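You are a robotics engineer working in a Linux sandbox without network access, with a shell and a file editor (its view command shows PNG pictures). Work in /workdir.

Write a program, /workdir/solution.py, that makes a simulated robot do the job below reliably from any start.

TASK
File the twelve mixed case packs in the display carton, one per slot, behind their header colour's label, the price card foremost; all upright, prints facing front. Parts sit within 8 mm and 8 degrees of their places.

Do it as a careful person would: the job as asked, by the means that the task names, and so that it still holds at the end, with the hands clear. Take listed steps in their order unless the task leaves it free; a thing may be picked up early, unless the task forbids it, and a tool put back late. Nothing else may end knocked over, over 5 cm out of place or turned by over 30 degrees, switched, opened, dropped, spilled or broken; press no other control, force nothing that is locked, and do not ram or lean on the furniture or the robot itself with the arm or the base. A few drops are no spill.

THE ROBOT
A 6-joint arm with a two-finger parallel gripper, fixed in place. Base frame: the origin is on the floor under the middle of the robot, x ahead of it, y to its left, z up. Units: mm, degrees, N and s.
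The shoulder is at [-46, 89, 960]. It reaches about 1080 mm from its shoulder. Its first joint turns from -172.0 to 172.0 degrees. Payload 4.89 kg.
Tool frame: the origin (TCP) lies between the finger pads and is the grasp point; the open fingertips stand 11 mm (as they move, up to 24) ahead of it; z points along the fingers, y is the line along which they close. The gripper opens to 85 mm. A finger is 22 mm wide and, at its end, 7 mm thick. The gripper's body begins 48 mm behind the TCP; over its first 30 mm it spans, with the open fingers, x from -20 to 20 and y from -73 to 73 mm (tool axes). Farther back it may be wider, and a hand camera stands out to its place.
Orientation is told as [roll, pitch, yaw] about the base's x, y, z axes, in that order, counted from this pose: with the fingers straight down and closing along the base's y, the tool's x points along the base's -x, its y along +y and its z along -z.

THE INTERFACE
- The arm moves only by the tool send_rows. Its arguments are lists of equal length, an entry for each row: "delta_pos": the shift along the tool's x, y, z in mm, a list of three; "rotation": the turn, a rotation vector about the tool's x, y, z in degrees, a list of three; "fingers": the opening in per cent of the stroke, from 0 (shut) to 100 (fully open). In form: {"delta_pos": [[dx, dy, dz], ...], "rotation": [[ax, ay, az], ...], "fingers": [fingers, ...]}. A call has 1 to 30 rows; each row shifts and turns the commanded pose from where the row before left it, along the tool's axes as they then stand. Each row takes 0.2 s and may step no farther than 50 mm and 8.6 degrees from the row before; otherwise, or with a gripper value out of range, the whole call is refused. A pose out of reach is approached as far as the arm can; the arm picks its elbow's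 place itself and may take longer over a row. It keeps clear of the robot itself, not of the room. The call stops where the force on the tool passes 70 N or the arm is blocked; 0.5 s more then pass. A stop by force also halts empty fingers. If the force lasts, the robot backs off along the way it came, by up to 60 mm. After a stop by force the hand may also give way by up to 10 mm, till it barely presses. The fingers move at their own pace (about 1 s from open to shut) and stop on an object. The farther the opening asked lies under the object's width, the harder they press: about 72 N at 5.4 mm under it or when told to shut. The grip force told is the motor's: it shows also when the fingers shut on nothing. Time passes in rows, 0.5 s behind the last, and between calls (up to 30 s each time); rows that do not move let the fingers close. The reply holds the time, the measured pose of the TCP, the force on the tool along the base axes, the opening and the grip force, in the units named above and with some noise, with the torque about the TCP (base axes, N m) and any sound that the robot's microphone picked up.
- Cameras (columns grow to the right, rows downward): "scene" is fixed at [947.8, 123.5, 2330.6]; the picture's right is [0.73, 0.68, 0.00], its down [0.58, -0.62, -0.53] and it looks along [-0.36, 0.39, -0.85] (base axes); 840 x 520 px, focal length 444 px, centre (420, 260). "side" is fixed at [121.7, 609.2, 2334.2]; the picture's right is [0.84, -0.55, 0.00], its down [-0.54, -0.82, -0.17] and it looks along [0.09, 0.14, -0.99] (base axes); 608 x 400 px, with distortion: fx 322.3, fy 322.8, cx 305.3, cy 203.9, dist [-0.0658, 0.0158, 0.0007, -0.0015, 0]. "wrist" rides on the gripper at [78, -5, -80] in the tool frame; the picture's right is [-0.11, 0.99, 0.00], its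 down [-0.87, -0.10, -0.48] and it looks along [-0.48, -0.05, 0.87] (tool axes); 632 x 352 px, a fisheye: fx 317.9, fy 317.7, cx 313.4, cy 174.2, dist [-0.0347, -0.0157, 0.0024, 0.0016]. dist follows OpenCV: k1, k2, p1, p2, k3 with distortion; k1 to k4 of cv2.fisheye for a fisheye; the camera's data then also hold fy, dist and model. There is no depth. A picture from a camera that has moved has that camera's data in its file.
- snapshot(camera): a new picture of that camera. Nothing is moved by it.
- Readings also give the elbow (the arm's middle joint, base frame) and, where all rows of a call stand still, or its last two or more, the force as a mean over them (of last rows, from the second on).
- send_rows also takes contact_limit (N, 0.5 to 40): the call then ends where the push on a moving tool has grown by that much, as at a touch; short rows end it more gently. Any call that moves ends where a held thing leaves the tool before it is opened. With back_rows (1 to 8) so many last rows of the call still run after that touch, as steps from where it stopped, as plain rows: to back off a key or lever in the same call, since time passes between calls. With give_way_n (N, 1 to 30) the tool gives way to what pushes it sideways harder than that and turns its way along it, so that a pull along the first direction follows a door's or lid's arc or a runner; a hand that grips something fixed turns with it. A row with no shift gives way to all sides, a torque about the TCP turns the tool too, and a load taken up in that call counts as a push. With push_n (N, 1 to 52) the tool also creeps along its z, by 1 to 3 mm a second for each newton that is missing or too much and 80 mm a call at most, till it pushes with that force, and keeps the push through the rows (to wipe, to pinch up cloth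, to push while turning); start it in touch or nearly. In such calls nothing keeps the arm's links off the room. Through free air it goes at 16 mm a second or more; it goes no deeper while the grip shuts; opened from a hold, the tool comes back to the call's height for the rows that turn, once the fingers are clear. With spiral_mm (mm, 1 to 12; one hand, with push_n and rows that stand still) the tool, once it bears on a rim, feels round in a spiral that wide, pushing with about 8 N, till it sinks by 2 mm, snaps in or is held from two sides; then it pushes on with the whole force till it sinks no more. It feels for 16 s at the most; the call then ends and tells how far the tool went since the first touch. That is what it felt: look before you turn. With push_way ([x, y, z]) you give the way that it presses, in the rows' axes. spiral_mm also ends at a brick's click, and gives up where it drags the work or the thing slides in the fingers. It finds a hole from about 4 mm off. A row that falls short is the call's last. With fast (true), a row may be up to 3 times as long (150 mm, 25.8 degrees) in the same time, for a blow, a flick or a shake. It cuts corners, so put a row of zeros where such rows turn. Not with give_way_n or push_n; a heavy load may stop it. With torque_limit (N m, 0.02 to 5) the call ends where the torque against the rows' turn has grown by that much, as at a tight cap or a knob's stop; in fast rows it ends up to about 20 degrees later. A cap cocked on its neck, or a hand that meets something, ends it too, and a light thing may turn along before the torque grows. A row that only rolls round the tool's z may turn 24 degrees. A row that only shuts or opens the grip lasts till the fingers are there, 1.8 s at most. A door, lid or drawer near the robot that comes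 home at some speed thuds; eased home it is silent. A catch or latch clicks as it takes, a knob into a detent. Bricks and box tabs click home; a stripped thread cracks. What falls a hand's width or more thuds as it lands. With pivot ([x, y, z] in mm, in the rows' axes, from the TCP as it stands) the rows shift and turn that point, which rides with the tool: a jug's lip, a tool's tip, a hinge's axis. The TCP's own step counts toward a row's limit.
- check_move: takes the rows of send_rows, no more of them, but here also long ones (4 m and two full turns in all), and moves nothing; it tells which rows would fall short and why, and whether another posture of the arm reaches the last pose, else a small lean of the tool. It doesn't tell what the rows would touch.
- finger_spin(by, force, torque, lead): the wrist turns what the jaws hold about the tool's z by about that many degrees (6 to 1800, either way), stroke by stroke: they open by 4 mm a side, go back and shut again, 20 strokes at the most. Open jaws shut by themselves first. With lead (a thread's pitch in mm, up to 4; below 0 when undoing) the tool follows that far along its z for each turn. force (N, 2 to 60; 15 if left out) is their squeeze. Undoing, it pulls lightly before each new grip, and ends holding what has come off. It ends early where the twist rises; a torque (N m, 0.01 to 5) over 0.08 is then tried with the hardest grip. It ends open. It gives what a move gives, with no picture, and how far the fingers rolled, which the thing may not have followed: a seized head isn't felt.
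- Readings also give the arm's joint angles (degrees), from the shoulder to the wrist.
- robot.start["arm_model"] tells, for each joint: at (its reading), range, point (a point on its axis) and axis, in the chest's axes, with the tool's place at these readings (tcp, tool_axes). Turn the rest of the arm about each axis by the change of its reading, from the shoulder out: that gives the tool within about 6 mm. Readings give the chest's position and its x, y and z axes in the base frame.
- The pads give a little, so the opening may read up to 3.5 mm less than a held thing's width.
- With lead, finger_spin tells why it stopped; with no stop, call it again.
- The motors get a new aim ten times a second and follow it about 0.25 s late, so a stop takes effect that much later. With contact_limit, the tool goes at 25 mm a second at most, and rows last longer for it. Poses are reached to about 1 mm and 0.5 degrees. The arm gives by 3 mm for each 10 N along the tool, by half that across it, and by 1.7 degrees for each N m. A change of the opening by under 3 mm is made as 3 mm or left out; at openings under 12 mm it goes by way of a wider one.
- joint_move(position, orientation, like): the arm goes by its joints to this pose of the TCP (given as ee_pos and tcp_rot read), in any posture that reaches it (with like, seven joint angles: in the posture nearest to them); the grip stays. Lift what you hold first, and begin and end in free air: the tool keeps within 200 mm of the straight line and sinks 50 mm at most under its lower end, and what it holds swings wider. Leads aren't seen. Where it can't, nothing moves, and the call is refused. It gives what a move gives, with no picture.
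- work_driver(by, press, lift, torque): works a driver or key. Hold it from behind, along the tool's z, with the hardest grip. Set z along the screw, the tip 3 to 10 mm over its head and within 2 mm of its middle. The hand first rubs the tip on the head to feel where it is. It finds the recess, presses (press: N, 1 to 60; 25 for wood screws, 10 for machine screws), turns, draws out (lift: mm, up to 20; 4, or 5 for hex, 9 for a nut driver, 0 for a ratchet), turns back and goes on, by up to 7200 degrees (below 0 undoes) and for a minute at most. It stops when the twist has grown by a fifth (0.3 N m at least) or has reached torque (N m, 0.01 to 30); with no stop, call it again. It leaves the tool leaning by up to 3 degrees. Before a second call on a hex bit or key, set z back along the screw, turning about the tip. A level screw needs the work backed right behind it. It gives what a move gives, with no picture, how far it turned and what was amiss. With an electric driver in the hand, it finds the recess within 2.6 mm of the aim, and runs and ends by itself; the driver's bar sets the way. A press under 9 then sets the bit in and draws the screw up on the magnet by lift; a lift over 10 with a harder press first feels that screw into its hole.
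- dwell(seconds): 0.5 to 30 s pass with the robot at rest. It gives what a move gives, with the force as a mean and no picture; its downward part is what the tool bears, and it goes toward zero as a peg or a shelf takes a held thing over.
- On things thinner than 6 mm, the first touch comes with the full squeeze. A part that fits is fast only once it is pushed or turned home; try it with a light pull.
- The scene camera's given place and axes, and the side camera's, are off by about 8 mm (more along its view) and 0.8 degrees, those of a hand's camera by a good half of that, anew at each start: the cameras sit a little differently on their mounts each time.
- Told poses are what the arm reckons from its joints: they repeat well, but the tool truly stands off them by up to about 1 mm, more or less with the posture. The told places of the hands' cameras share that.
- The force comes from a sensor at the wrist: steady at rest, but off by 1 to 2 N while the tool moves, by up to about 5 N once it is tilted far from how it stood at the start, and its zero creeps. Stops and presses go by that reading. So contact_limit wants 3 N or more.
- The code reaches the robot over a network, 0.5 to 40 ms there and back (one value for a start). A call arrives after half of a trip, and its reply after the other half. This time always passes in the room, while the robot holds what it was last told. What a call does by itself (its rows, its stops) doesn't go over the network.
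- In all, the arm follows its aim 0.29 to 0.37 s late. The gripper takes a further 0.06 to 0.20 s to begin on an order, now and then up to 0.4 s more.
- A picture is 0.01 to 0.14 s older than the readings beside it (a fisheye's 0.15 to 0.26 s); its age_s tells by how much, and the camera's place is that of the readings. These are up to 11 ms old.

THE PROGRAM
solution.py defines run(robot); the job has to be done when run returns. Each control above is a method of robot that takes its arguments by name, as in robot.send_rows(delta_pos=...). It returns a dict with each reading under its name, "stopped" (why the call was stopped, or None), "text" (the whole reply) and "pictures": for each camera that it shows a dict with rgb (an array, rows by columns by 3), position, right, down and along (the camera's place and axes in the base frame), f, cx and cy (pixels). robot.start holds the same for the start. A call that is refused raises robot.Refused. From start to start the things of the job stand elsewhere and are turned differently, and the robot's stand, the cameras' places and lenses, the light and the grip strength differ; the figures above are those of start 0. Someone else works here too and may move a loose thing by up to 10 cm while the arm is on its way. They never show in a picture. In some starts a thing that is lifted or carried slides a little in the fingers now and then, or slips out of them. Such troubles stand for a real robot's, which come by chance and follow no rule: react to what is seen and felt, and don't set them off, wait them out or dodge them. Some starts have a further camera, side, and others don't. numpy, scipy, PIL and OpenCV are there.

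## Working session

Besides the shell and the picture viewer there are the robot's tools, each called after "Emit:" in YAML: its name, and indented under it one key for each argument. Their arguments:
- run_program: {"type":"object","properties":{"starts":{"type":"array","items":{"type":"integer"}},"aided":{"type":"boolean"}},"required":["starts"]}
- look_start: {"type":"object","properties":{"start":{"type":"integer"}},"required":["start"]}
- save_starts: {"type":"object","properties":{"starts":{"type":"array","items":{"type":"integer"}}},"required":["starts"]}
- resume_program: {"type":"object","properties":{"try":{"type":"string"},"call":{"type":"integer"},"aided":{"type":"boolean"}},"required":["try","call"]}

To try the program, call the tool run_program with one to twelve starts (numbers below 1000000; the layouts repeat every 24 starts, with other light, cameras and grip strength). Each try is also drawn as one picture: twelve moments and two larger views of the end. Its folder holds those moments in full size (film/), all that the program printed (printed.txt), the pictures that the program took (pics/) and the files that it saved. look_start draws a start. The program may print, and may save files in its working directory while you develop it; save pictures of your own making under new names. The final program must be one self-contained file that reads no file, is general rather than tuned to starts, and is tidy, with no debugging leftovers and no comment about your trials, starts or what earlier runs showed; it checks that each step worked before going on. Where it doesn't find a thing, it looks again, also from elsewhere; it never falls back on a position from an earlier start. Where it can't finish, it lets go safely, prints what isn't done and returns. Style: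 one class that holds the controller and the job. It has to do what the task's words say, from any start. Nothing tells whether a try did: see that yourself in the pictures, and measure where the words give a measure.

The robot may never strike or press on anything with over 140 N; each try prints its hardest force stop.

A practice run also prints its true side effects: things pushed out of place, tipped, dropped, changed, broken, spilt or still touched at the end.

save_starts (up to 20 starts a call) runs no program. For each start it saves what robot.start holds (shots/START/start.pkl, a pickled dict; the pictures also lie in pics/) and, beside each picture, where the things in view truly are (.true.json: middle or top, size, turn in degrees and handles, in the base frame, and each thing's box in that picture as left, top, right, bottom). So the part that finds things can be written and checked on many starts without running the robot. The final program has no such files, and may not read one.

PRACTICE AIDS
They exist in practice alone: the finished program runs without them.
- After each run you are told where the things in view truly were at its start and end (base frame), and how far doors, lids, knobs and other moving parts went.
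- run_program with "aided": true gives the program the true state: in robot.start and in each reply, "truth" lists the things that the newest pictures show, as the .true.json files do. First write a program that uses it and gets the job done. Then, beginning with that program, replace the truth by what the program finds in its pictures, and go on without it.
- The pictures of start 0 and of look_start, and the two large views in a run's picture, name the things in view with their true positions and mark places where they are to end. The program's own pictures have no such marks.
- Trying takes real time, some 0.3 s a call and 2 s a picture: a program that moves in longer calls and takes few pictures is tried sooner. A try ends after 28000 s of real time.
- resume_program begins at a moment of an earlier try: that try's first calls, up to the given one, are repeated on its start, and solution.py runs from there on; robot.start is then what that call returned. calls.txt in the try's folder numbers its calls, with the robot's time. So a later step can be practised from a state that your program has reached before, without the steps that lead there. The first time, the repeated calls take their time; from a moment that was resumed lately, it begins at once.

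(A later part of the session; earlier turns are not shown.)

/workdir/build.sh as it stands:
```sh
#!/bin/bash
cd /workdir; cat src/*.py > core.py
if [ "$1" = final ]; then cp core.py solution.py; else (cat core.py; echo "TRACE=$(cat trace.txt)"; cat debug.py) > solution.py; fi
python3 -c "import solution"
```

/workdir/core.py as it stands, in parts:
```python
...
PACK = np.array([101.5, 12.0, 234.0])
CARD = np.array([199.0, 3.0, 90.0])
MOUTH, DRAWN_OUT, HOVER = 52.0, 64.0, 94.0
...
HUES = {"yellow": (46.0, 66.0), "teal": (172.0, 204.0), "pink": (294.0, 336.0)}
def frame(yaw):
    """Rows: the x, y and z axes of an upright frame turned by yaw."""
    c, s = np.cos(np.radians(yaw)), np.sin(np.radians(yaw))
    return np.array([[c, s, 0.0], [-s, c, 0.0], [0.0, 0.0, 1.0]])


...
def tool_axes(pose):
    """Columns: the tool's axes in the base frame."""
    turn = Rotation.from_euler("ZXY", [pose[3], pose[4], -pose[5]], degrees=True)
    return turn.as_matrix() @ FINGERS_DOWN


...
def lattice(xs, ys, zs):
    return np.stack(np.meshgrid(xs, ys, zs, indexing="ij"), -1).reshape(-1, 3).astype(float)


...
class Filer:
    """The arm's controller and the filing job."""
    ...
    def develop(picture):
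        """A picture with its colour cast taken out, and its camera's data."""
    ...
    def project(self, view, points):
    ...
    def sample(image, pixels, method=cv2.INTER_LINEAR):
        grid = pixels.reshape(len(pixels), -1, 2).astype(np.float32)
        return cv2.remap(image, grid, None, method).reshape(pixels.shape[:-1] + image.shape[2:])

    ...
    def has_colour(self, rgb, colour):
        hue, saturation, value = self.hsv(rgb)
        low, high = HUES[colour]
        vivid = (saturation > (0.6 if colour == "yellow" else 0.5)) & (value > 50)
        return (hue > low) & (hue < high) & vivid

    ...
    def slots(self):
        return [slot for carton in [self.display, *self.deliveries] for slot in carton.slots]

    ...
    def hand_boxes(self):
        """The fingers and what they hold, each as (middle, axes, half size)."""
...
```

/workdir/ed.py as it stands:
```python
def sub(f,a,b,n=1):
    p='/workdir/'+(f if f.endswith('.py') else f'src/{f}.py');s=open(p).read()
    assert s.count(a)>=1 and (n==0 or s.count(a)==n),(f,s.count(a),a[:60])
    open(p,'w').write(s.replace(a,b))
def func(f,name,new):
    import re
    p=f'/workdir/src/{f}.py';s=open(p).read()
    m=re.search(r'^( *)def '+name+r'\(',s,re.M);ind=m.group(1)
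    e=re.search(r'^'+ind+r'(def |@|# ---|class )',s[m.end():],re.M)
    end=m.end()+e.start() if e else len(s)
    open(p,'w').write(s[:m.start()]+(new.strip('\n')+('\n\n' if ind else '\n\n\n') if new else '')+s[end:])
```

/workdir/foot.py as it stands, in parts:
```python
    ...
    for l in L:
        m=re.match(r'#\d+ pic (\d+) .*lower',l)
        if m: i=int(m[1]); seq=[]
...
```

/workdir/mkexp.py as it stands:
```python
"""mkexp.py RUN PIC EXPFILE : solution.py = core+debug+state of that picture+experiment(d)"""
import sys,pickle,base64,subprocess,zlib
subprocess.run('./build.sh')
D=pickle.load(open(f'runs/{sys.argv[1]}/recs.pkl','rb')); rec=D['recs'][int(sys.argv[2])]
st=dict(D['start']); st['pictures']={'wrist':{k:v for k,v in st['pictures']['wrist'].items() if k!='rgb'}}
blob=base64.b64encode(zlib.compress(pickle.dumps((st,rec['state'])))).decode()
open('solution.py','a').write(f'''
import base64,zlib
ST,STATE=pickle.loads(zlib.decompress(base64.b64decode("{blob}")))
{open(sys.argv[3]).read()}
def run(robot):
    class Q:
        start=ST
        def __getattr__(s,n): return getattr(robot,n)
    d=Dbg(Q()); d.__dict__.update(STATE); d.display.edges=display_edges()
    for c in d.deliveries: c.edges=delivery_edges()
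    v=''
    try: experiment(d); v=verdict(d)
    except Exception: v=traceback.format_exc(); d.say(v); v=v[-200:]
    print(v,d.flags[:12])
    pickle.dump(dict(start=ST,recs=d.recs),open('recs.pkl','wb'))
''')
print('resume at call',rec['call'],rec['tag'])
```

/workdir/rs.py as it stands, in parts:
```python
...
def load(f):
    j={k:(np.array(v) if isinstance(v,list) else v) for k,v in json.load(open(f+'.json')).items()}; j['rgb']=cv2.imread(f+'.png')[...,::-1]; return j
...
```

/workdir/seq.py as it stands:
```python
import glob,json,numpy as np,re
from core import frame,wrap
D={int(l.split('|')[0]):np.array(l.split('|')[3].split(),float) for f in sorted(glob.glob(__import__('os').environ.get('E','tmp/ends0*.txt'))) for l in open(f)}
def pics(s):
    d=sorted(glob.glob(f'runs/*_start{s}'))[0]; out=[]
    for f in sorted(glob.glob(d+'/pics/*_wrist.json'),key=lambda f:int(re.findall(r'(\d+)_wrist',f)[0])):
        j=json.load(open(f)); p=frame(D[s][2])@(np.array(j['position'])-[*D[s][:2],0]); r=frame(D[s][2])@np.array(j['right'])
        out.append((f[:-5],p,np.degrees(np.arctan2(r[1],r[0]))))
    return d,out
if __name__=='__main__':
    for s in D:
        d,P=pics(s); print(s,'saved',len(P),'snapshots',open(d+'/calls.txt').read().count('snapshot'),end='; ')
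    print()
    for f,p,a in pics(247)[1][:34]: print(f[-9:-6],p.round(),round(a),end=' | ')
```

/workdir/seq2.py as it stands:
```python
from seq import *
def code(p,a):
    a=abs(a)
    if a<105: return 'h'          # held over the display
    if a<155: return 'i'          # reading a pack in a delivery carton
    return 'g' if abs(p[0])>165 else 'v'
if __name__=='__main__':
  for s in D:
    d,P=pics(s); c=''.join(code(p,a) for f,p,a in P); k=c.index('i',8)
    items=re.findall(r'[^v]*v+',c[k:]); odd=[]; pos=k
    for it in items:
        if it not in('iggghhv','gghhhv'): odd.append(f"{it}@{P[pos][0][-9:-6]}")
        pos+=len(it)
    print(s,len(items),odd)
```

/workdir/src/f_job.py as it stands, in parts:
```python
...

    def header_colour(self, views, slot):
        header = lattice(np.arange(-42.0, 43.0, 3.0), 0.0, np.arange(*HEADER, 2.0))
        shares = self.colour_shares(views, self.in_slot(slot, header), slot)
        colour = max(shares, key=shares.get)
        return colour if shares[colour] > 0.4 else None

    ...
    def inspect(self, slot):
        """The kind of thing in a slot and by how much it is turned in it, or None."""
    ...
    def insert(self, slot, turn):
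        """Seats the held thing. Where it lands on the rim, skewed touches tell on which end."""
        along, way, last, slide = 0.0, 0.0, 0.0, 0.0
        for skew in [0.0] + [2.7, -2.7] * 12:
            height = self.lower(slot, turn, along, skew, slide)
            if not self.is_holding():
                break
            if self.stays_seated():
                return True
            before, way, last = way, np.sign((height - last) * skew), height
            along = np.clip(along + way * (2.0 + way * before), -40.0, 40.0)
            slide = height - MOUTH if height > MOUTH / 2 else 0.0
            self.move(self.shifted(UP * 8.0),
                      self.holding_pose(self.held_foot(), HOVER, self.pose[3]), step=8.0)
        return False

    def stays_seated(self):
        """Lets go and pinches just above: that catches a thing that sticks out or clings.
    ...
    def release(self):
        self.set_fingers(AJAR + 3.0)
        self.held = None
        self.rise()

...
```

```bash
cd /workdir && cat > emp2.py <<'EOF'
from seq2 import *
from core import *
from PIL import Image
from multiprocessing import Pool
def one(s):
    f=Filer.__new__(Filer); f.mount_error=np.zeros(6); d,P=pics(s); out={c:[] for c in HUES}
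    for n,p,a in P[16:]:
        if code(p,a)!='v': continue
        j=json.load(open(n+'.json')); j['rgb']=np.array(Image.open(n+'.png').convert('RGB')); v=f.develop(j); R=frame(D[s][2])
        best=(0,None)
        for dz in range(-30,31,4):
            pts=v.position+lattice(np.arange(-42,43,3.),175,np.arange(198,226,2.)-345+dz)@R
            rgb=f.sample(v.rgb,f.project(v,pts))
            best=max([best]+[(f.has_colour(rgb,c).mean(),c) for c in HUES],key=lambda x:x[0])
        if best[1] and p[1]>-240: out[best[1]].append(best[0])
    return s,[round(float(np.median(out[c])),2) for c in HUES],round(float(min(sum(out.values(),[]))),2)
if __name__=='__main__':
    R=Pool(4).map(one,list(D)); print(len(R)); print(sorted(R,key=lambda r:r[2])[:8]); print(np.percentile([r[1] for r in R],[0,10,50,100],axis=0))
EOF
python3 emp2.py
```

```text
82
[(248, [0.83, 0.87, 0.89], 0.03), (251, [0.93, 0.92, 0.89], 0.03), (244, [0.89, 0.86, 0.92], 0.06), (14423, [0.85, 0.92, 0.85], 0.09), (840235, [0.88, 0.88, 0.86], 0.1), (9619, [0.89, 0.82, 0.87], 0.12), (7217, [0.87, 0.85, 0.89], 0.13), (840209, [0.88, 0.9, 0.84], 0.13)]
[[0.81  0.79  0.82 ]
 [0.84  0.831 0.87 ]
 [0.875 0.87  0.9  ]
 [0.93  0.94  0.96 ]]
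```

```bash
cd /workdir && python3 - <<'EOF'
from ed import *
import glob,os,re
w=[os.path.basename(f)[:-3] for f in glob.glob('src/*.py') if 'def header_colour(' in open(f).read()][0]
sub(w,'shares[colour] > 0.4 else','shares[colour] > 0.52 else')
sub('f_job','''            if self.stays_seated():
                return True
            before''','''            inside = height < MOUTH + min(slide, 0.0) - 18.0
            if inside and self.stays_seated():
                return True
            before''')
sub('f_job','slide = height - MOUTH if height > MOUTH / 2 else 0.0','slide = 0.0 if inside else height - MOUTH')
L=open('runs/059_start5023/log.txt').read(); print(re.search(r'#\d+ pic (\d+)',L[L.index('INJECT 2.5'):])[0])
EOF
cat > x5.py <<'EOF'
def experiment(d):
    for s in d.slots(): s.size=PACK if s.size[2]>100 else CARD
    d.held.size=PACK
    slot=[s for s in d.display.slots if (s.x,s.y)==(-108,-8.5)][0]
    look=d.look
    def first():
        d.look=look; v=d.develop(d.robot.snapshot(camera="wrist")["pictures"]["wrist"]); v.hand=d.hand_boxes(); return v
    d.look=first
    ok=d.insert(slot,0.0); print(ok)
    if ok:
        slot.full=True; d.release(); d.survey=lambda:None; d.run()
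EOF
python3 mkexp.py 059_start5023 94 x5.py
```

```text
#734 pic 94
resume at call 734 file>transfer>insert>lower>lower
```

Emit:
resume_program:
  try: "059_start5023"
  call: 733
  aided: true

```text
start 5023: the program ran to its end; ended at 2241 s after 385 calls; force stops 0; side effects: none; picture: runs/060_start5023/film.png
truly, at the start (base frame, mm): yellow-topped case pack middle [822.0, 232.0, 890.0], turned -134.0 degrees; teal-topped case pack middle [412.0, 673.0, 890.0], turned 43.0 degrees; pink-topped case pack middle [769.0, 283.0, 890.0], turned -134.0 degrees; pink-topped case pack middle [742.0, 309.0, 890.0], turned -134.0 degrees; yellow-topped case pack middle [361.0, 726.0, 890.0], turned 43.0 degrees; teal-topped case pack middle [437.0, 646.0, 890.0], turned 43.0 degrees; pink-topped case pack middle [849.0, 207.0, 890.0], turned -134.0 degrees; yellow-topped case pack middle [387.0, 699.0, 890.0], turned 43.0 degrees; teal-topped case pack middle [311.0, 779.0, 890.0], turned 43.0 degrees; yellow-topped case pack middle [796.0, 258.0, 890.0], turned -134.0 degrees; teal-topped case pack middle [875.0, 181.0, 890.0], turned -134.0 degrees; pink-topped case pack middle [336.0, 753.0, 890.0], turned 43.0 degrees; price card middle [748.0, 177.0, 812.0], turned -44.0 degrees
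truly, at the end (base frame, mm): yellow-topped case pack middle [525.0, 570.0, 890.0], turned -46.0 degrees; teal-topped case pack middle [690.0, 403.0, 890.0], turned -46.0 degrees; pink-topped case pack middle [601.0, 480.0, 890.0], turned -46.0 degrees; pink-topped case pack middle [625.0, 505.0, 890.0], turned -46.0 degrees; yellow-topped case pack middle [476.0, 525.0, 890.0], turned -46.0 degrees; teal-topped case pack middle [712.0, 423.0, 890.0], turned -47.0 degrees; pink-topped case pack middle [556.0, 439.0, 890.0], turned -46.0 degrees; yellow-topped case pack middle [497.0, 545.0, 890.0], turned -47.0 degrees; teal-topped case pack middle [660.0, 377.0, 890.0], turned -47.0 degrees; yellow-topped case pack middle [552.0, 598.0, 890.0], turned -46.0 degrees; teal-topped case pack middle [638.0, 354.0, 890.0], turned -46.0 degrees; pink-topped case pack middle [582.0, 463.0, 890.0], turned -47.0 degrees; price card middle [534.0, 417.0, 812.0], turned -46.0 degrees; display carton middle [585.0, 467.0, 789.0], turned -46.0 degrees
True
Everything is filed.
VERDICT OK 13 worst 6.9 [] ['held#1', 'h47#13', 'held#16', 'h44#37', 'held#40', 'h50#57', 'held#60', 'h44#76', 'held#79', 'h51#93', 'held#96', 'h45#113']
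```

```bash
cd /workdir && grep -E "LOWER|held err" runs/060*/log.txt | head -36 | awk '{printf "%s%s",$0,(NR%2?"":"\n")}'; ./build.sh final; diff good_v5.py solution.py; grep -n truth solution.py; grep -c "^def run" solution.py; awk 'length>100' solution.py
```

```text
   held err [5.6 0.1 0.1] tilt 0 yaw 0   LOWER (-108.0, -8.5) along 0.0 skew 0.0 h 47.3
   held err [ 6.2  0.2 -0.3] tilt 3 yaw 0   LOWER (-108.0, -8.5) along 0.0 skew 2.7 h 44.1
   held err [ 6.4 -0.1 -0.1] tilt 3 yaw 0   LOWER (-108.0, -8.5) along -2.0 skew -2.7 h 50.0
   held err [ 5.9 -0.6  0.5] tilt 3 yaw 0   LOWER (-108.0, -8.5) along -5.0 skew 2.7 h 44.3
   held err [6.5 0.7 0.6] tilt 3 yaw 0   LOWER (-108.0, -8.5) along -8.0 skew -2.7 h 51.3
   held err [ 6.4 -0.2  0.5] tilt 3 yaw 0   LOWER (-108.0, -8.5) along -11.0 skew 2.7 h 45.3
   held err [6.7 0.6 0.4] tilt 3 yaw 0   LOWER (-108.0, -8.5) along -14.0 skew -2.7 h -0.4
   held err [ 0.3 -0.9 -0.8] tilt 0 yaw 0   held err [ 0.3 -0.9 -0.8] tilt 0 yaw 0
   held err [ 0.8 -1.1 -1. ] tilt 0 yaw 0   held err [ 0.9 -0.3 -0.5] tilt 0 yaw 0
   held err [ 0.9  0.2 -0.8] tilt 0 yaw 0   LOWER (-108.0, -40.5) along 0.0 skew 0.0 h -0.4
   held err [-0.4 -0.7 -0.8] tilt 0 yaw 0   held err [-0.4 -0.7 -0.8] tilt 0 yaw 0
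   held err [ 0.5 -0.6 -0.3] tilt 0 yaw 0   held err [0.4 0.  0.1] tilt 0 yaw 0
   held err [ 0.1 -0.  -0.2] tilt 0 yaw 0   LOWER (0.0, -8.5) along 0.0 skew 0.0 h 0.0
   held err [-0.5 -0.3 -1.1] tilt 0 yaw 0   held err [-0.5 -0.3 -1.1] tilt 0 yaw 0
   held err [ 0.1 -1.  -0.8] tilt 0 yaw 0   held err [ 0.2 -0.3 -0.8] tilt 0 yaw 0
   held err [-0.3 -0.6 -0.1] tilt 0 yaw 0   LOWER (108.0, -8.5) along 0.0 skew 0.0 h 0.3
   held err [ 0.1 -0.1 -0.8] tilt 0 yaw 180   held err [ 0.1 -0.1 -0.8] tilt 0 yaw 180
   held err [-0.5 -0.8 -0.3] tilt 0 yaw 180   held err [-0.6  0.2 -0.4] tilt 0 yaw 180
182a183,188
>     def creep(self, goal, limit):
>         """Moves very slowly. False if that is stopped, or if something pushes back at its end."""
>         push = self.reading["wrist_force"][2]
>         arrived = self.move(goal, step=0.7, settle=0, contact_limit=limit)
>         return arrived and self.reading["wrist_force"][2] < push + limit
> 
188c194
<         felt = []
---
>         felt, stages = [], [goal]
190c196
<             if self.move(goal, step=0.7, settle=0, contact_limit=float(limit)):
---
>             if all(self.creep(stage, float(limit)) for stage in stages):
195a202
>             stages = [self.shifted(-UP * 3.0), goal]
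604c611
<         return colour if shares[colour] > 0.4 else None
---
>         return colour if shares[colour] > 0.52 else None
779c786,789
<         """Lowers the held thing till it touches. At the mouth, one corner is raised by skew."""
---
>         """Lowers the held thing till it touches. At the mouth, one corner is raised by skew.
> 
>         The hand swings the foot along the slot, which also undoes a turn between the pads.
>         """
784c794
<             tilt = 2.0 * raised / slot.size[0]
---
>             tilt = 2.0 * raised / slot.size[0] + along / PACK[2]
788c798,799
<         near, inside = at(MOUTH + slide + 9.0, skew), at(MOUTH + slide - 11.0, skew)
---
>         low, high = sorted((MOUTH, MOUTH + slide))
>         near, inside = at(high + 9.0, skew), at(MOUTH + slide - 11.0, skew)
792c803
<             if self.sink(inside + offset) and self.sink(at(MOUTH - 17.0) + offset):
---
>             if self.sink(inside + offset) and self.sink(at(low - 17.0) + offset):
799c810
<         for skew in [0.0] + [2.7, -2.7] * 8:
---
>         for skew in [0.0] + [2.7, -2.7] * 12:
803c814,815
<             if self.stays_seated():
---
>             inside = height < MOUTH + min(slide, 0.0) - 18.0
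>             if inside and self.stays_seated():
806,807c818,819
<             along = np.clip(along + way * (1.0 if way == -before else 2.0), -10.0, 10.0)
<             slide = max(0.0, height - MOUTH)
---
>             along = np.clip(along + way * (2.0 + way * before), -40.0, 40.0)
>             slide = 0.0 if inside else height - MOUTH
817c829
<         height = max(0.0, self.foot_height()) * self.scale
---
>         height = self.foot_height() * self.scale
1
```

```bash
cd /workdir && cat > x6.py <<'EOF'
def experiment(d):
    for s in d.slots(): s.size=PACK if s.size[2]>100 else CARD
    d.held.size=PACK
    slot=[s for s in d.display.slots if (s.x,s.y)==(-108,-8.5)][0]
    lower=d.lower; n=[0]
    def low(*a):
        n[0]+=1
        if n[0]==2:
            h=d.held; w=tool_axes([0,0,0,0,0,h.tilt])@h.foot+[0,0,-14]; h.tilt+=4; h.axes=tool_axes([0,0,0,0,0,h.tilt]); h.foot=w@h.axes
        r=lower(*a); print(f'{a[2]:.0f}:{r:.0f}',end=' '); return r
    d.lower=low
    ok=d.insert(slot,0.0); print(ok)
    if ok: slot.full=True; d.release(); print(d.inspect(slot))
    raise KeyError('end of experiment')
EOF
python3 mkexp.py 059_start5023 94 x6.py
```

```text
resume at call 734 file>transfer>insert>lower>lower
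```

Emit:
resume_program:
  try: "059_start5023"
  call: 733
  aided: true

```text
start 5023: the program ran to its end; ended at 2726 s after 486 calls; force stops 0; side effects: filed b2 is still touched; picture: runs/061_start5023/film.png
truly, at the start (base frame, mm): yellow-topped case pack middle [822.0, 232.0, 890.0], turned -134.0 degrees; teal-topped case pack middle [412.0, 673.0, 890.0], turned 43.0 degrees; pink-topped case pack middle [769.0, 283.0, 890.0], turned -134.0 degrees; pink-topped case pack middle [742.0, 309.0, 890.0], turned -134.0 degrees; yellow-topped case pack middle [361.0, 726.0, 890.0], turned 43.0 degrees; teal-topped case pack middle [437.0, 646.0, 890.0], turned 43.0 degrees; pink-topped case pack middle [849.0, 207.0, 890.0], turned -134.0 degrees; yellow-topped case pack middle [387.0, 699.0, 890.0], turned 43.0 degrees; teal-topped case pack middle [311.0, 779.0, 890.0], turned 43.0 degrees; yellow-topped case pack middle [796.0, 258.0, 890.0], turned -134.0 degrees; teal-topped case pack middle [875.0, 181.0, 890.0], turned -134.0 degrees; pink-topped case pack middle [336.0, 753.0, 890.0], turned 43.0 degrees; price card middle [748.0, 177.0, 812.0], turned -44.0 degrees
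truly, at the end (base frame, mm): yellow-topped case pack middle [525.0, 570.0, 890.0], turned -46.0 degrees; teal-topped case pack middle [690.0, 403.0, 890.0], turned -46.0 degrees; pink-topped case pack middle [601.0, 481.0, 890.0], turned -46.0 degrees; pink-topped case pack middle [625.0, 506.0, 890.0], turned -46.0 degrees; yellow-topped case pack middle [361.0, 726.0, 890.0], turned 43.0 degrees; teal-topped case pack middle [712.0, 423.0, 890.0], turned -47.0 degrees; pink-topped case pack middle [849.0, 207.0, 890.0], turned -134.0 degrees; yellow-topped case pack middle [482.0, 564.0, 1023.0], turned -47.0 degrees; teal-topped case pack middle [311.0, 779.0, 890.0], turned 43.0 degrees; yellow-topped case pack middle [552.0, 598.0, 890.0], turned -46.0 degrees; teal-topped case pack middle [875.0, 181.0, 890.0], turned -134.0 degrees; pink-topped case pack middle [336.0, 752.0, 890.0], turned 43.0 degrees; price card middle [534.0, 418.0, 812.0], turned -46.0 degrees; display carton middle [585.0, 467.0, 789.0], turned -46.0 degrees; delivery carton middle [357.0, 702.0, 789.0], turned -47.0 degrees; bare phone case middle [582.0, 773.0, 763.0], turned -53.0 degrees
0:48 0:31 -2:48 -5:32 -8:36 -11:30 -14:37 -17:31 -20:36 -23:30 -26:26 -25:17 -26:26 -29:18 -32:28 -35:19 -38:30 -40:20 -40:30 -40:20 -40:29 -40:20 -40:40 -40:23 -40:29 False
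py", line 1090, in run
    try: experiment(d); v=verdict(d)
         ~~~~~~~~~~^^^
  File "solution.py", line 1081, in experiment
    raise KeyError('end of experiment')
KeyError: 'end of experiment'
 ['held#2', 'h48#16', 'held#19', 'h31#38', 'held#41', 'h48#52', 'held#55', 'h32#69', 'held#72', 'h36#85', 'held#88', 'h30#102']
```

```bash
cd /workdir && grep "held err" runs/061*/log.txt | awk 'NR==10||NR==13||NR==25'; python3 - <<'EOF'
from ed import *
sub('f_job','-40.0, 40.0)','-PACK[0] / 2, PACK[0] / 2)')
EOF
./build.sh final; cp solution.py good_v6.py; rm -rf src_v6; cp -r src src_v6; grep -n truth solution.py; grep -c "^def run" solution.py; awk 'length>100' solution.py; sed -n '/def insert/,/def release/p' solution.py; ls runs | grep -c start960
```

```text
   held err [15.9  0.4 17.3] tilt 8 yaw 0
   held err [20.1  0.4 27.7] tilt 13 yaw 0
   held err [21.9  0.1 29.1] tilt 15 yaw 0
1
    def insert(self, slot, turn):
        """Seats the held thing. Where it lands on the rim, skewed touches tell on which end."""
        along, way, last, slide = 0.0, 0.0, 0.0, 0.0
        for skew in [0.0] + [2.7, -2.7] * 12:
            height = self.lower(slot, turn, along, skew, slide)
            if not self.is_holding():
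                break
            inside = height < MOUTH + min(slide, 0.0) - 18.0
            if inside and self.stays_seated():
                return True
            before, way, last = way, np.sign((height - last) * skew), height
            along = np.clip(along + way * (2.0 + way * before), -PACK[0] / 2, PACK[0] / 2)
            slide = 0.0 if inside else height - MOUTH
            self.move(self.shifted(UP * 8.0),
                      self.holding_pose(self.held_foot(), HOVER, self.pose[3]), step=8.0)
        return False

    def stays_seated(self):
        """Lets go and pinches just above: that catches a thing that sticks out or clings.

        It can't have slid by more than the grip's depth, so any higher it is on the rim.
        """
        height = self.foot_height() * self.scale
        if height >= GRIP_DEPTH:
            return False
        self.set_fingers(AJAR + 3.0)
        self.move(self.shifted(UP * (GRIP_DEPTH + 6.0 - height)), step=15.0, settle=0)
        self.set_fingers(0.0)
        return not self.is_holding()

    def release(self):
0
```

Emit:
run_program:
  starts: [960000,960026,960052,960078,960104,960130,960156,960182,960208,960234,960260,960286]

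```text
start 960000: the program ran to its end; ended at 1164 s after 632 calls; force stops 0; side effects: none; picture: runs/062_start960000/film.png
truly, at the start (base frame, mm): yellow-topped case pack middle [170.0, 790.0, 874.0], turned 63.0 degrees; teal-topped case pack middle [200.0, 775.0, 874.0], turned 63.0 degrees; pink-topped case pack middle [236.0, 757.0, 874.0], turned 63.0 degrees; pink-topped case pack middle [261.0, 744.0, 874.0], turned 63.0 degrees; yellow-topped case pack middle [321.0, 714.0, 874.0], turned 63.0 degrees; teal-topped case pack middle [296.0, 727.0, 874.0], turned 63.0 degrees; pink-topped case pack middle [715.0, 286.0, 874.0], turned -125.0 degrees; yellow-topped case pack middle [771.0, 247.0, 874.0], turned -125.0 degrees; teal-topped case pack middle [660.0, 325.0, 874.0], turned -125.0 degrees; yellow-topped case pack middle [632.0, 344.0, 874.0], turned -125.0 degrees; teal-topped case pack middle [744.0, 266.0, 874.0], turned -125.0 degrees; pink-topped case pack middle [688.0, 305.0, 874.0], turned -125.0 degrees; price card middle [651.0, 229.0, 802.0], turned -35.0 degrees; display carton middle [468.0, 514.0, 780.0], turned -36.0 degrees; delivery carton middle [240.0, 735.0, 780.0], turned -27.0 degrees; bare phone case middle [445.0, 820.0, 758.0], turned -53.0 degrees
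truly, at the end (base frame, mm): yellow-topped case pack middle [375.0, 568.0, 874.0], turned -36.0 degrees; teal-topped case pack middle [550.0, 440.0, 874.0], turned -36.0 degrees; pink-topped case pack middle [444.0, 478.0, 874.0], turned -36.0 degrees; pink-topped case pack middle [464.0, 509.0, 874.0], turned -36.0 degrees; yellow-topped case pack middle [395.0, 600.0, 874.0], turned -36.0 degrees; teal-topped case pack middle [573.0, 472.0, 874.0], turned -36.0 degrees; pink-topped case pack middle [484.0, 535.0, 874.0], turned -36.0 degrees; yellow-topped case pack middle [359.0, 547.0, 874.0], turned -36.0 degrees; teal-topped case pack middle [589.0, 492.0, 874.0], turned -36.0 degrees; yellow-topped case pack middle [413.0, 626.0, 874.0], turned -36.0 degrees; teal-topped case pack middle [532.0, 417.0, 874.0], turned -36.0 degrees; pink-topped case pack middle [499.0, 557.0, 874.0], turned -36.0 degrees; price card middle [429.0, 461.0, 802.0], turned -36.0 degrees; display carton middle [468.0, 514.0, 780.0], turned -36.0 degrees
Everything is filed.

start 960026: the program ran to its end; ended at 1258 s after 674 calls; force stops 0; side effects: none; picture: runs/062_start960026/film.png
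truly, at the start (base frame, mm): yellow-topped case pack middle [234.0, 757.0, 866.0], turned 55.0 degrees; teal-topped case pack middle [260.0, 739.0, 866.0], turned 55.0 degrees; pink-topped case pack middle [339.0, 683.0, 866.0], turned 55.0 degrees; pink-topped case pack middle [700.0, 318.0, 866.0], turned -138.0 degrees; yellow-topped case pack middle [786.0, 223.0, 866.0], turned -138.0 degrees; teal-topped case pack middle [313.0, 702.0, 866.0], turned 55.0 degrees; pink-topped case pack middle [721.0, 294.0, 866.0], turned -138.0 degrees; yellow-topped case pack middle [365.0, 665.0, 866.0], turned 55.0 degrees; teal-topped case pack middle [678.0, 342.0, 866.0], turned -138.0 degrees; yellow-topped case pack middle [764.0, 247.0, 866.0], turned -138.0 degrees; teal-topped case pack middle [286.0, 720.0, 866.0], turned 55.0 degrees; pink-topped case pack middle [743.0, 271.0, 866.0], turned -138.0 degrees; price card middle [672.0, 231.0, 797.0], turned -48.0 degrees; delivery carton middle [718.0, 273.0, 777.0], turned -48.0 degrees
truly, at the end (base frame, mm): yellow-topped case pack middle [468.0, 586.0, 866.0], turned -49.0 degrees; teal-topped case pack middle [554.0, 389.0, 866.0], turned -49.0 degrees; pink-topped case pack middle [490.0, 469.0, 866.0], turned -49.0 degrees; pink-topped case pack middle [559.0, 527.0, 866.0], turned -49.0 degrees; yellow-topped case pack middle [422.0, 544.0, 866.0], turned -50.0 degrees; teal-topped case pack middle [603.0, 430.0, 866.0], turned -49.0 degrees; pink-topped case pack middle [540.0, 509.0, 865.0], turned -49.0 degrees; yellow-topped case pack middle [489.0, 605.0, 866.0], turned -49.0 degrees; teal-topped case pack middle [625.0, 450.0, 866.0], turned -49.0 degrees; yellow-topped case pack middle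 [446.0, 565.0, 866.0], turned -49.0 degrees; teal-topped case pack middle [580.0, 410.0, 866.0], turned -49.0 degrees; pink-topped case pack middle [512.0, 488.0, 866.0], turned -49.0 degrees; price card middle [471.0, 451.0, 797.0], turned -49.0 degrees; display carton middle [518.0, 492.0, 777.0], turned -49.0 degrees; delivery carton middle [292.0, 695.0, 777.0], turned -35.0 degrees
Everything is filed.

start 960052: the program ran to its end; ended at 1031 s after 567 calls; force stops 0; side effects: none; picture: runs/062_start960052/film.png
truly, at the start (base frame, mm): yellow-topped case pack middle [496.0, 770.0, 868.0], turned 39.0 degrees; teal-topped case pack middle [514.0, 748.0, 868.0], turned 39.0 degrees; pink-topped case pack middle [539.0, 717.0, 868.0], turned 39.0 degrees; pink-topped case pack middle [556.0, 695.0, 868.0], turned 39.0 degrees; yellow-topped case pack middle [578.0, 668.0, 868.0], turned 39.0 degrees; teal-topped case pack middle [599.0, 642.0, 868.0], turned 39.0 degrees; pink-topped case pack middle [830.0, 282.0, 868.0], turned -140.0 degrees; yellow-topped case pack middle [852.0, 256.0, 868.0], turned -140.0 degrees; teal-topped case pack middle [870.0, 234.0, 868.0], turned -140.0 degrees; yellow-topped case pack middle [917.0, 178.0, 868.0], turned 40.0 degrees; teal-topped case pack middle [935.0, 156.0, 868.0], turned -140.0 degrees; pink-topped case pack middle [895.0, 204.0, 868.0], turned 40.0 degrees; price card middle [818.0, 165.0, 795.0], turned -50.0 degrees; delivery carton middle [869.0, 207.0, 774.0], turned -50.0 degrees
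truly, at the end (base frame, mm): yellow-topped case pack middle [622.0, 528.0, 868.0], turned -51.0 degrees; teal-topped case pack middle [760.0, 357.0, 868.0], turned -51.0 degrees; pink-topped case pack middle [663.0, 420.0, 868.0], turned -51.0 degrees; pink-topped case pack middle [688.0, 439.0, 868.0], turned -52.0 degrees; yellow-topped case pack middle [646.0, 543.0, 868.0], turned -52.0 degrees; teal-topped case pack middle [786.0, 378.0, 868.0], turned -51.0 degrees; pink-topped case pack middle [744.0, 483.0, 868.0], turned -51.0 degrees; yellow-topped case pack middle [676.0, 568.0, 868.0], turned -51.0 degrees; teal-topped case pack middle [811.0, 398.0, 868.0], turned -51.0 degrees; yellow-topped case pack middle [597.0, 507.0, 868.0], turned -52.0 degrees; teal-topped case pack middle [736.0, 338.0, 868.0], turned -51.0 degrees; pink-topped case pack middle [713.0, 459.0, 868.0], turned -51.0 degrees; price card middle [646.0, 405.0, 795.0], turned -51.0 degrees; display carton middle [697.0, 446.0, 774.0], turned -51.0 degrees; delivery carton middle [869.0, 207.0, 774.0], turned -50.0 degrees
Everything is filed.

start 960078: the program ran to its end; ended at 1043 s after 574 calls; force stops 0; side effects: none; picture: runs/062_start960078/film.png
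truly, at the start (base frame, mm): yellow-topped case pack middle [363.0, 781.0, 870.0], turned 45.0 degrees; teal-topped case pack middle [339.0, 805.0, 870.0], turned 45.0 degrees; pink-topped case pack middle [411.0, 734.0, 870.0], turned 45.0 degrees; pink-topped case pack middle [387.0, 757.0, 870.0], turned 45.0 degrees; yellow-topped case pack middle [818.0, 414.0, 870.0], turned -130.0 degrees; teal-topped case pack middle [315.0, 829.0, 870.0], turned 45.0 degrees; pink-topped case pack middle [872.0, 368.0, 870.0], turned -130.0 degrees; yellow-topped case pack middle [795.0, 434.0, 870.0], turned -130.0 degrees; teal-topped case pack middle [847.0, 390.0, 870.0], turned -130.0 degrees; yellow-topped case pack middle [293.0, 850.0, 870.0], turned 45.0 degrees; teal-topped case pack middle [769.0, 455.0, 870.0], turned -130.0 degrees; pink-topped case pack middle [898.0, 346.0, 870.0], turned -130.0 degrees; price card middle [777.0, 339.0, 798.0], turned -40.0 degrees; display carton middle [569.0, 568.0, 776.0], turned -48.0 degrees
truly, at the end (base frame, mm): yellow-topped case pack middle [488.0, 639.0, 870.0], turned -48.0 degrees; teal-topped case pack middle [636.0, 484.0, 870.0], turned -48.0 degrees; pink-topped case pack middle [608.0, 602.0, 870.0], turned -48.0 degrees; pink-topped case pack middle [584.0, 582.0, 870.0], turned -48.0 degrees; yellow-topped case pack middle [517.0, 666.0, 870.0], turned -48.0 degrees; teal-topped case pack middle [615.0, 463.0, 870.0], turned -48.0 degrees; pink-topped case pack middle [561.0, 560.0, 870.0], turned -48.0 degrees; yellow-topped case pack middle [535.0, 686.0, 870.0], turned -48.0 degrees; teal-topped case pack middle [658.0, 504.0, 870.0], turned -48.0 degrees; yellow-topped case pack middle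 [463.0, 619.0, 870.0], turned -48.0 degrees; teal-topped case pack middle [680.0, 524.0, 870.0], turned -48.0 degrees; pink-topped case pack middle [538.0, 542.0, 870.0], turned -48.0 degrees; price card middle [521.0, 524.0, 798.0], turned -48.0 degrees; display carton middle [569.0, 568.0, 776.0], turned -48.0 degrees
Everything is filed.

start 960104: the program ran to its end; ended at 1173 s after 612 calls; force stops 0; side effects: none; picture: runs/062_start960104/film.png
truly, at the start (base frame, mm): yellow-topped case pack middle [263.0, 780.0, 879.0], turned 54.0 degrees; teal-topped case pack middle [317.0, 740.0, 879.0], turned 54.0 degrees; pink-topped case pack middle [816.0, 392.0, 879.0], turned -142.0 degrees; pink-topped case pack middle [879.0, 313.0, 879.0], turned -142.0 degrees; yellow-topped case pack middle [344.0, 720.0, 879.0], turned 54.0 degrees; teal-topped case pack middle [774.0, 445.0, 879.0], turned -142.0 degrees; pink-topped case pack middle [836.0, 366.0, 879.0], turned -142.0 degrees; yellow-topped case pack middle [371.0, 701.0, 879.0], turned 54.0 degrees; teal-topped case pack middle [235.0, 800.0, 879.0], turned 54.0 degrees; yellow-topped case pack middle [794.0, 419.0, 879.0], turned -142.0 degrees; teal-topped case pack middle [289.0, 760.0, 879.0], turned 54.0 degrees; pink-topped case pack middle [857.0, 339.0, 879.0], turned -142.0 degrees; price card middle [758.0, 330.0, 808.0], turned -52.0 degrees
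truly, at the end (base frame, mm): yellow-topped case pack middle [433.0, 593.0, 879.0], turned -39.0 degrees; teal-topped case pack middle [645.0, 511.0, 880.0], turned -39.0 degrees; pink-topped case pack middle [580.0, 603.0, 880.0], turned -39.0 degrees; pink-topped case pack middle [522.0, 529.0, 880.0], turned -39.0 degrees; yellow-topped case pack middle [457.0, 621.0, 880.0], turned -39.0 degrees; teal-topped case pack middle [665.0, 534.0, 880.0], turned -39.0 degrees; pink-topped case pack middle [563.0, 580.0, 879.0], turned -39.0 degrees; yellow-topped case pack middle [474.0, 642.0, 879.0], turned -39.0 degrees; teal-topped case pack middle [604.0, 459.0, 880.0], turned -39.0 degrees; yellow-topped case pack middle [496.0, 669.0, 880.0], turned -39.0 degrees; teal-topped case pack middle [625.0, 487.0, 880.0], turned -39.0 degrees; pink-topped case pack middle [541.0, 555.0, 880.0], turned -39.0 degrees; price card middle [504.0, 507.0, 808.0], turned -39.0 degrees; display carton middle [545.0, 558.0, 786.0], turned -39.0 degrees
Everything is filed.

start 960130: the program ran to its end; ended at 1267 s after 662 calls; force stops 0; side effects: none; picture: runs/062_start960130/film.png
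truly, at the start (base frame, mm): yellow-topped case pack middle [397.0, 681.0, 883.0], turned 39.0 degrees; teal-topped case pack middle [419.0, 653.0, 883.0], turned 39.0 degrees; pink-topped case pack middle [855.0, 70.0, 883.0], turned -140.0 degrees; pink-topped case pack middle [460.0, 602.0, 883.0], turned 39.0 degrees; yellow-topped case pack middle [483.0, 574.0, 883.0], turned 39.0 degrees; teal-topped case pack middle [506.0, 546.0, 883.0], turned 39.0 degrees; pink-topped case pack middle [790.0, 147.0, 883.0], turned 40.0 degrees; yellow-topped case pack middle [809.0, 124.0, 883.0], turned 40.0 degrees; teal-topped case pack middle [442.0, 625.0, 883.0], turned 39.0 degrees; yellow-topped case pack middle [763.0, 179.0, 883.0], turned 40.0 degrees; teal-topped case pack middle [836.0, 92.0, 883.0], turned 40.0 degrees; pink-topped case pack middle [882.0, 37.0, 883.0], turned -140.0 degrees; price card middle [754.0, 51.0, 806.0], turned -50.0 degrees; delivery carton middle [808.0, 96.0, 783.0], turned -50.0 degrees; display carton middle [625.0, 346.0, 783.0], turned -50.0 degrees
truly, at the end (base frame, mm): yellow-topped case pack middle [518.0, 405.0, 883.0], turned -50.0 degrees; teal-topped case pack middle [665.0, 229.0, 883.0], turned -50.0 degrees; pink-topped case pack middle [616.0, 340.0, 883.0], turned -50.0 degrees; pink-topped case pack middle [642.0, 361.0, 883.0], turned -50.0 degrees; yellow-topped case pack middle [544.0, 427.0, 883.0], turned -50.0 degrees; teal-topped case pack middle [719.0, 276.0, 883.0], turned -50.0 degrees; pink-topped case pack middle [667.0, 383.0, 883.0], turned -50.0 degrees; yellow-topped case pack middle [575.0, 452.0, 882.0], turned -50.0 degrees; teal-topped case pack middle [694.0, 253.0, 883.0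], turned -50.0 degrees; yellow-topped case pack middle [593.0, 469.0, 882.0], turned -50.0 degrees; teal-topped case pack middle [740.0, 293.0, 883.0], turned -50.0 degrees; pink-topped case pack middle [594.0, 321.0, 883.0], turned -50.0 degrees; price card middle [570.0, 301.0, 806.0], turned -50.0 degrees; display carton middle [625.0, 346.0, 783.0], turned -50.0 degrees
Everything is filed.

start 960156: the program ran to its end; ended at 1209 s after 644 calls; force stops 0; side effects: none; picture: runs/062_start960156/film.png
truly, at the start (base frame, mm): yellow-topped case pack middle [839.0, 302.0, 865.0], turned -123.0 degrees; teal-topped case pack middle [895.0, 266.0, 865.0], turned -123.0 degrees; pink-topped case pack middle [250.0, 717.0, 865.0], turned 53.0 degrees; pink-topped case pack middle [867.0, 284.0, 865.0], turned -123.0 degrees; yellow-topped case pack middle [330.0, 657.0, 865.0], turned 53.0 degrees; teal-topped case pack middle [382.0, 616.0, 865.0], turned 53.0 degrees; pink-topped case pack middle [754.0, 356.0, 865.0], turned -123.0 degrees; yellow-topped case pack middle [276.0, 698.0, 865.0], turned 53.0 degrees; teal-topped case pack middle [810.0, 321.0, 865.0], turned -123.0 degrees; yellow-topped case pack middle [302.0, 678.0, 865.0], turned 53.0 degrees; teal-topped case pack middle [355.0, 637.0, 865.0], turned 53.0 degrees; pink-topped case pack middle [782.0, 338.0, 865.0], turned -123.0 degrees; price card middle [777.0, 244.0, 794.0], turned -33.0 degrees; delivery carton middle [308.0, 651.0, 773.0], turned -37.0 degrees; display carton middle [569.0, 477.0, 773.0], turned -29.0 degrees
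truly, at the end (base frame, mm): yellow-topped case pack middle [504.0, 582.0, 865.0], turned -29.0 degrees; teal-topped case pack middle [641.0, 391.0, 865.0], turned -29.0 degrees; pink-topped case pack middle [565.0, 470.0, 865.0], turned -28.0 degrees; pink-topped case pack middle [549.0, 441.0, 865.0], turned -29.0 degrees; yellow-topped case pack middle [489.0, 554.0, 865.0], turned -29.0 degrees; teal-topped case pack middle [671.0, 443.0, 865.0], turned -29.0 degrees; pink-topped case pack middle [597.0, 531.0, 865.0], turned -29.0 degrees; yellow-topped case pack middle [455.0, 493.0, 865.0], turned -29.0 degrees; teal-topped case pack middle [691.0, 479.0, 865.0], turned -29.0 degrees; yellow-topped case pack middle [470.0, 519.0, 865.0], turned -29.0 degrees; teal-topped case pack middle [656.0, 416.0, 865.0], turned -29.0 degrees; pink-topped case pack middle [582.0, 503.0, 865.0], turned -29.0 degrees; price card middle [537.0, 421.0, 794.0], turned -29.0 degrees; display carton middle [568.0, 478.0, 773.0], turned -29.0 degrees; delivery carton middle [812.0, 298.0, 773.0], turned -32.0 degrees
Everything is filed.

start 960182: the program ran to its end; ended at 1033 s after 564 calls; force stops 0; side effects: none; picture: runs/062_start960182/film.png
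truly, at the start (base frame, mm): yellow-topped case pack middle [751.0, 339.0, 864.0], turned -141.0 degrees; teal-topped case pack middle [667.0, 445.0, 864.0], turned -141.0 degrees; pink-topped case pack middle [231.0, 808.0, 864.0], turned 35.0 degrees; pink-topped case pack middle [709.0, 392.0, 864.0], turned -141.0 degrees; yellow-topped case pack middle [730.0, 365.0, 864.0], turned -141.0 degrees; teal-topped case pack middle [290.0, 725.0, 864.0], turned 35.0 degrees; pink-topped case pack middle [250.0, 781.0, 864.0], turned 35.0 degrees; yellow-topped case pack middle [688.0, 419.0, 864.0], turned -141.0 degrees; teal-topped case pack middle [270.0, 753.0, 864.0], turned 35.0 degrees; yellow-topped case pack middle [211.0, 836.0, 864.0], turned 35.0 degrees; teal-topped case pack middle [772.0, 313.0, 864.0], turned -141.0 degrees; pink-topped case pack middle [191.0, 864.0, 864.0], turned 35.0 degrees; price card middle [652.0, 329.0, 792.0], turned -51.0 degrees; delivery carton middle [703.0, 370.0, 771.0], turned -51.0 degrees
truly, at the end (base frame, mm): yellow-topped case pack middle [368.0, 652.0, 864.0], turned -54.0 degrees; teal-topped case pack middle [575.0, 532.0, 864.0], turned -54.0 degrees; pink-topped case pack middle [460.0, 582.0, 864.0], turned -54.0 degrees; pink-topped case pack middle [505.0, 617.0, 864.0], turned -54.0 degrees; yellow-topped case pack middle [421.0, 690.0, 864.0], turned -54.0 degrees; teal-topped case pack middle [549.0, 515.0, 864.0], turned -54.0 degrees; pink-topped case pack middle [486.0, 601.0, 864.0], turned -54.0 degrees; yellow-topped case pack middle [446.0, 708.0, 864.0], turned -54.0 degrees; teal-topped case pack middle [518.0, 492.0, 864.0], turned -54.0 degrees; yellow-topped case pack middle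 [395.0, 670.0, 864.0], turned -54.0 degrees; teal-topped case pack middle [498.0, 476.0, 864.0], turned -54.0 degrees; pink-topped case pack middle [434.0, 563.0, 864.0], turned -54.0 degrees; price card middle [410.0, 547.0, 792.0], turned -54.0 degrees; display carton middle [463.0, 586.0, 771.0], turned -54.0 degrees
Everything is filed.

start 960208: the program ran to its end; ended at 1290 s after 698 calls; force stops 0; side effects: none; picture: runs/062_start960208/film.png
truly, at the start (base frame, mm): yellow-topped case pack middle [289.0, 764.0, 863.0], turned 43.0 degrees; teal-topped case pack middle [353.0, 695.0, 863.0], turned 43.0 degrees; pink-topped case pack middle [335.0, 713.0, 863.0], turned 43.0 degrees; pink-topped case pack middle [823.0, 298.0, 863.0], turned 44.0 degrees; yellow-topped case pack middle [889.0, 230.0, 863.0], turned 44.0 degrees; teal-topped case pack middle [374.0, 672.0, 863.0], turned 43.0 degrees; pink-topped case pack middle [865.0, 255.0, 863.0], turned -136.0 degrees; yellow-topped case pack middle [312.0, 738.0, 863.0], turned -137.0 degrees; teal-topped case pack middle [777.0, 345.0, 863.0], turned -136.0 degrees; yellow-topped case pack middle [398.0, 646.0, 863.0], turned 43.0 degrees; teal-topped case pack middle [799.0, 323.0, 863.0], turned -136.0 degrees; pink-topped case pack middle [847.0, 273.0, 863.0], turned 44.0 degrees; price card middle [778.0, 233.0, 796.0], turned -46.0 degrees; delivery carton middle [332.0, 693.0, 776.0], turned -47.0 degrees
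truly, at the end (base frame, mm): yellow-topped case pack middle [498.0, 549.0, 863.0], turned -57.0 degrees; teal-topped case pack middle [581.0, 360.0, 863.0], turned -57.0 degrees; pink-topped case pack middle [549.0, 462.0, 863.0], turned -57.0 degrees; pink-topped case pack middle [601.0, 493.0, 863.0], turned -57.0 degrees; yellow-topped case pack middle [470.0, 530.0, 863.0], turned -57.0 degrees; teal-topped case pack middle [608.0, 379.0, 863.0], turned -57.0 degrees; pink-topped case pack middle [528.0, 448.0, 863.0], turned -57.0 degrees; yellow-topped case pack middle [523.0, 566.0, 863.0], turned -57.0 degrees; teal-topped case pack middle [658.0, 414.0, 863.0], turned -57.0 degrees; yellow-topped case pack middle [544.0, 577.0, 863.0], turned -57.0 degrees; teal-topped case pack middle [626.0, 392.0, 863.0], turned -57.0 degrees; pink-topped case pack middle [574.0, 477.0, 863.0], turned -57.0 degrees; price card middle [506.0, 434.0, 796.0], turned -57.0 degrees; display carton middle [557.0, 467.0, 776.0], turned -57.0 degrees; delivery carton middle [332.0, 693.0, 776.0], turned -47.0 degrees
Everything is filed.

start 960234: the program ran to its end; ended at 1473 s after 773 calls; force stops 0; side effects: none; picture: runs/062_start960234/film.png
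truly, at the start (base frame, mm): yellow-topped case pack middle [278.0, 752.0, 859.0], turned 30.0 degrees; teal-topped case pack middle [294.0, 725.0, 859.0], turned 30.0 degrees; pink-topped case pack middle [246.0, 807.0, 859.0], turned 30.0 degrees; pink-topped case pack middle [310.0, 698.0, 859.0], turned 30.0 degrees; yellow-topped case pack middle [262.0, 780.0, 859.0], turned 30.0 degrees; teal-topped case pack middle [230.0, 834.0, 859.0], turned 30.0 degrees; pink-topped case pack middle [677.0, 387.0, 859.0], turned -132.0 degrees; yellow-topped case pack middle [771.0, 304.0, 859.0], turned -132.0 degrees; teal-topped case pack middle [724.0, 346.0, 859.0], turned -132.0 degrees; yellow-topped case pack middle [747.0, 325.0, 859.0], turned -132.0 degrees; teal-topped case pack middle [700.0, 367.0, 859.0], turned -132.0 degrees; pink-topped case pack middle [794.0, 283.0, 859.0], turned -132.0 degrees; price card middle [686.0, 275.0, 792.0], turned -42.0 degrees
truly, at the end (base frame, mm): yellow-topped case pack middle [434.0, 604.0, 859.0], turned -33.0 degrees; teal-topped case pack middle [587.0, 469.0, 859.0], turned -33.0 degrees; pink-topped case pack middle [498.0, 518.0, 859.0], turned -33.0 degrees; pink-topped case pack middle [513.0, 541.0, 859.0], turned -33.0 degrees; yellow-topped case pack middle [416.0, 578.0, 859.0], turned -33.0 degrees; teal-topped case pack middle [566.0, 439.0, 859.0], turned -33.0 degrees; pink-topped case pack middle [529.0, 566.0, 859.0], turned -33.0 degrees; yellow-topped case pack middle [397.0, 549.0, 859.0], turned -33.0 degrees; teal-topped case pack middle [601.0, 495.0, 859.0], turned -33.0 degrees; yellow-topped case pack middle [450.0, 630.0, 859.0], turned -33.0 degrees; teal-topped case pack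 middle [618.0, 520.0, 859.0], turned -33.0 degrees; pink-topped case pack middle [480.0, 494.0, 859.0], turned -33.0 degrees; price card middle [469.0, 476.0, 792.0], turned -33.0 degrees; display carton middle [503.0, 527.0, 772.0], turned -33.0 degrees
Everything is filed.

start 960260: the program ran to its end; ended at 1061 s after 588 calls; force stops 0; side effects: none; picture: runs/062_start960260/film.png
truly, at the start (base frame, mm): yellow-topped case pack middle [311.0, 816.0, 882.0], turned 49.0 degrees; teal-topped case pack middle [339.0, 792.0, 882.0], turned 49.0 degrees; pink-topped case pack middle [366.0, 768.0, 882.0], turned 49.0 degrees; pink-topped case pack middle [394.0, 744.0, 882.0], turned 49.0 degrees; yellow-topped case pack middle [422.0, 720.0, 882.0], turned 49.0 degrees; teal-topped case pack middle [449.0, 697.0, 882.0], turned 49.0 degrees; pink-topped case pack middle [809.0, 330.0, 882.0], turned -132.0 degrees; yellow-topped case pack middle [782.0, 355.0, 882.0], turned -132.0 degrees; teal-topped case pack middle [755.0, 379.0, 882.0], turned -132.0 degrees; yellow-topped case pack middle [868.0, 277.0, 882.0], turned -132.0 degrees; teal-topped case pack middle [837.0, 305.0, 882.0], turned -132.0 degrees; pink-topped case pack middle [895.0, 252.0, 882.0], turned -132.0 degrees; price card middle [765.0, 249.0, 804.0], turned -42.0 degrees
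truly, at the end (base frame, mm): yellow-topped case pack middle [486.0, 582.0, 882.0], turned -42.0 degrees; teal-topped case pack middle [638.0, 403.0, 882.0], turned -42.0 degrees; pink-topped case pack middle [573.0, 505.0, 882.0], turned -42.0 degrees; pink-topped case pack middle [601.0, 536.0, 882.0], turned -42.0 degrees; yellow-topped case pack middle [509.0, 609.0, 882.0], turned -42.0 degrees; teal-topped case pack middle [664.0, 432.0, 882.0], turned -42.0 degrees; pink-topped case pack middle [617.0, 557.0, 882.0], turned -42.0 degrees; yellow-topped case pack middle [536.0, 641.0, 882.0], turned -42.0 degrees; teal-topped case pack middle [704.0, 479.0, 882.0], turned -42.0 degrees; yellow-topped case pack middle [462.0, 560.0, 882.0], turned -42.0 degrees; teal-topped case pack middle [686.0, 459.0, 882.0], turned -42.0 degrees; pink-topped case pack middle [548.0, 480.0, 882.0], turned -42.0 degrees; price card middle [533.0, 461.0, 804.0], turned -42.0 degrees; display carton middle [580.0, 514.0, 781.0], turned -42.0 degrees
Everything is filed.

start 960286: the program ran to its end; ended at 1107 s after 627 calls; force stops 0; side effects: none; picture: runs/062_start960286/film.png
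truly, at the start (base frame, mm): yellow-topped case pack middle [677.0, 348.0, 871.0], turned -116.0 degrees; teal-topped case pack middle [647.0, 363.0, 871.0], turned -116.0 degrees; pink-topped case pack middle [737.0, 320.0, 871.0], turned -116.0 degrees; pink-topped case pack middle [767.0, 305.0, 871.0], turned -116.0 degrees; yellow-topped case pack middle [337.0, 685.0, 871.0], turned 36.0 degrees; teal-topped case pack middle [317.0, 711.0, 871.0], turned 36.0 degrees; pink-topped case pack middle [239.0, 818.0, 871.0], turned 36.0 degrees; yellow-topped case pack middle [708.0, 333.0, 871.0], turned -116.0 degrees; teal-topped case pack middle [797.0, 290.0, 871.0], turned -116.0 degrees; yellow-topped case pack middle [278.0, 764.0, 871.0], turned 36.0 degrees; teal-topped case pack middle [298.0, 738.0, 871.0], turned 36.0 degrees; pink-topped case pack middle [259.0, 791.0, 871.0], turned 36.0 degrees; price card middle [690.0, 251.0, 801.0], turned -26.0 degrees; delivery carton middle [272.0, 744.0, 780.0], turned -54.0 degrees
truly, at the end (base frame, mm): yellow-topped case pack middle [459.0, 655.0, 871.0], turned -47.0 degrees; teal-topped case pack middle [603.0, 499.0, 872.0], turned -47.0 degrees; pink-topped case pack middle [529.0, 578.0, 872.0], turned -47.0 degrees; pink-topped case pack middle [460.0, 511.0, 872.0], turned -46.0 degrees; yellow-topped case pack middle [413.0, 612.0, 872.0], turned -47.0 degrees; teal-topped case pack middle [580.0, 479.0, 872.0], turned -47.0 degrees; pink-topped case pack middle [486.0, 535.0, 872.0], turned -47.0 degrees; yellow-topped case pack middle [431.0, 630.0, 871.0], turned -47.0 degrees; teal-topped case pack middle [532.0, 432.0, 871.0], turned -47.0 degrees; yellow-topped case pack middle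 [391.0, 590.0, 872.0], turned -47.0 degrees; teal-topped case pack middle [554.0, 454.0, 871.0], turned -47.0 degrees; pink-topped case pack middle [503.0, 553.0, 871.0], turned -47.0 degrees; price card middle [442.0, 494.0, 801.0], turned -47.0 degrees; display carton middle [489.0, 539.0, 780.0], turned -47.0 degrees; delivery carton middle [718.0, 309.0, 780.0], turned -26.0 degrees
Everything is filed.
```

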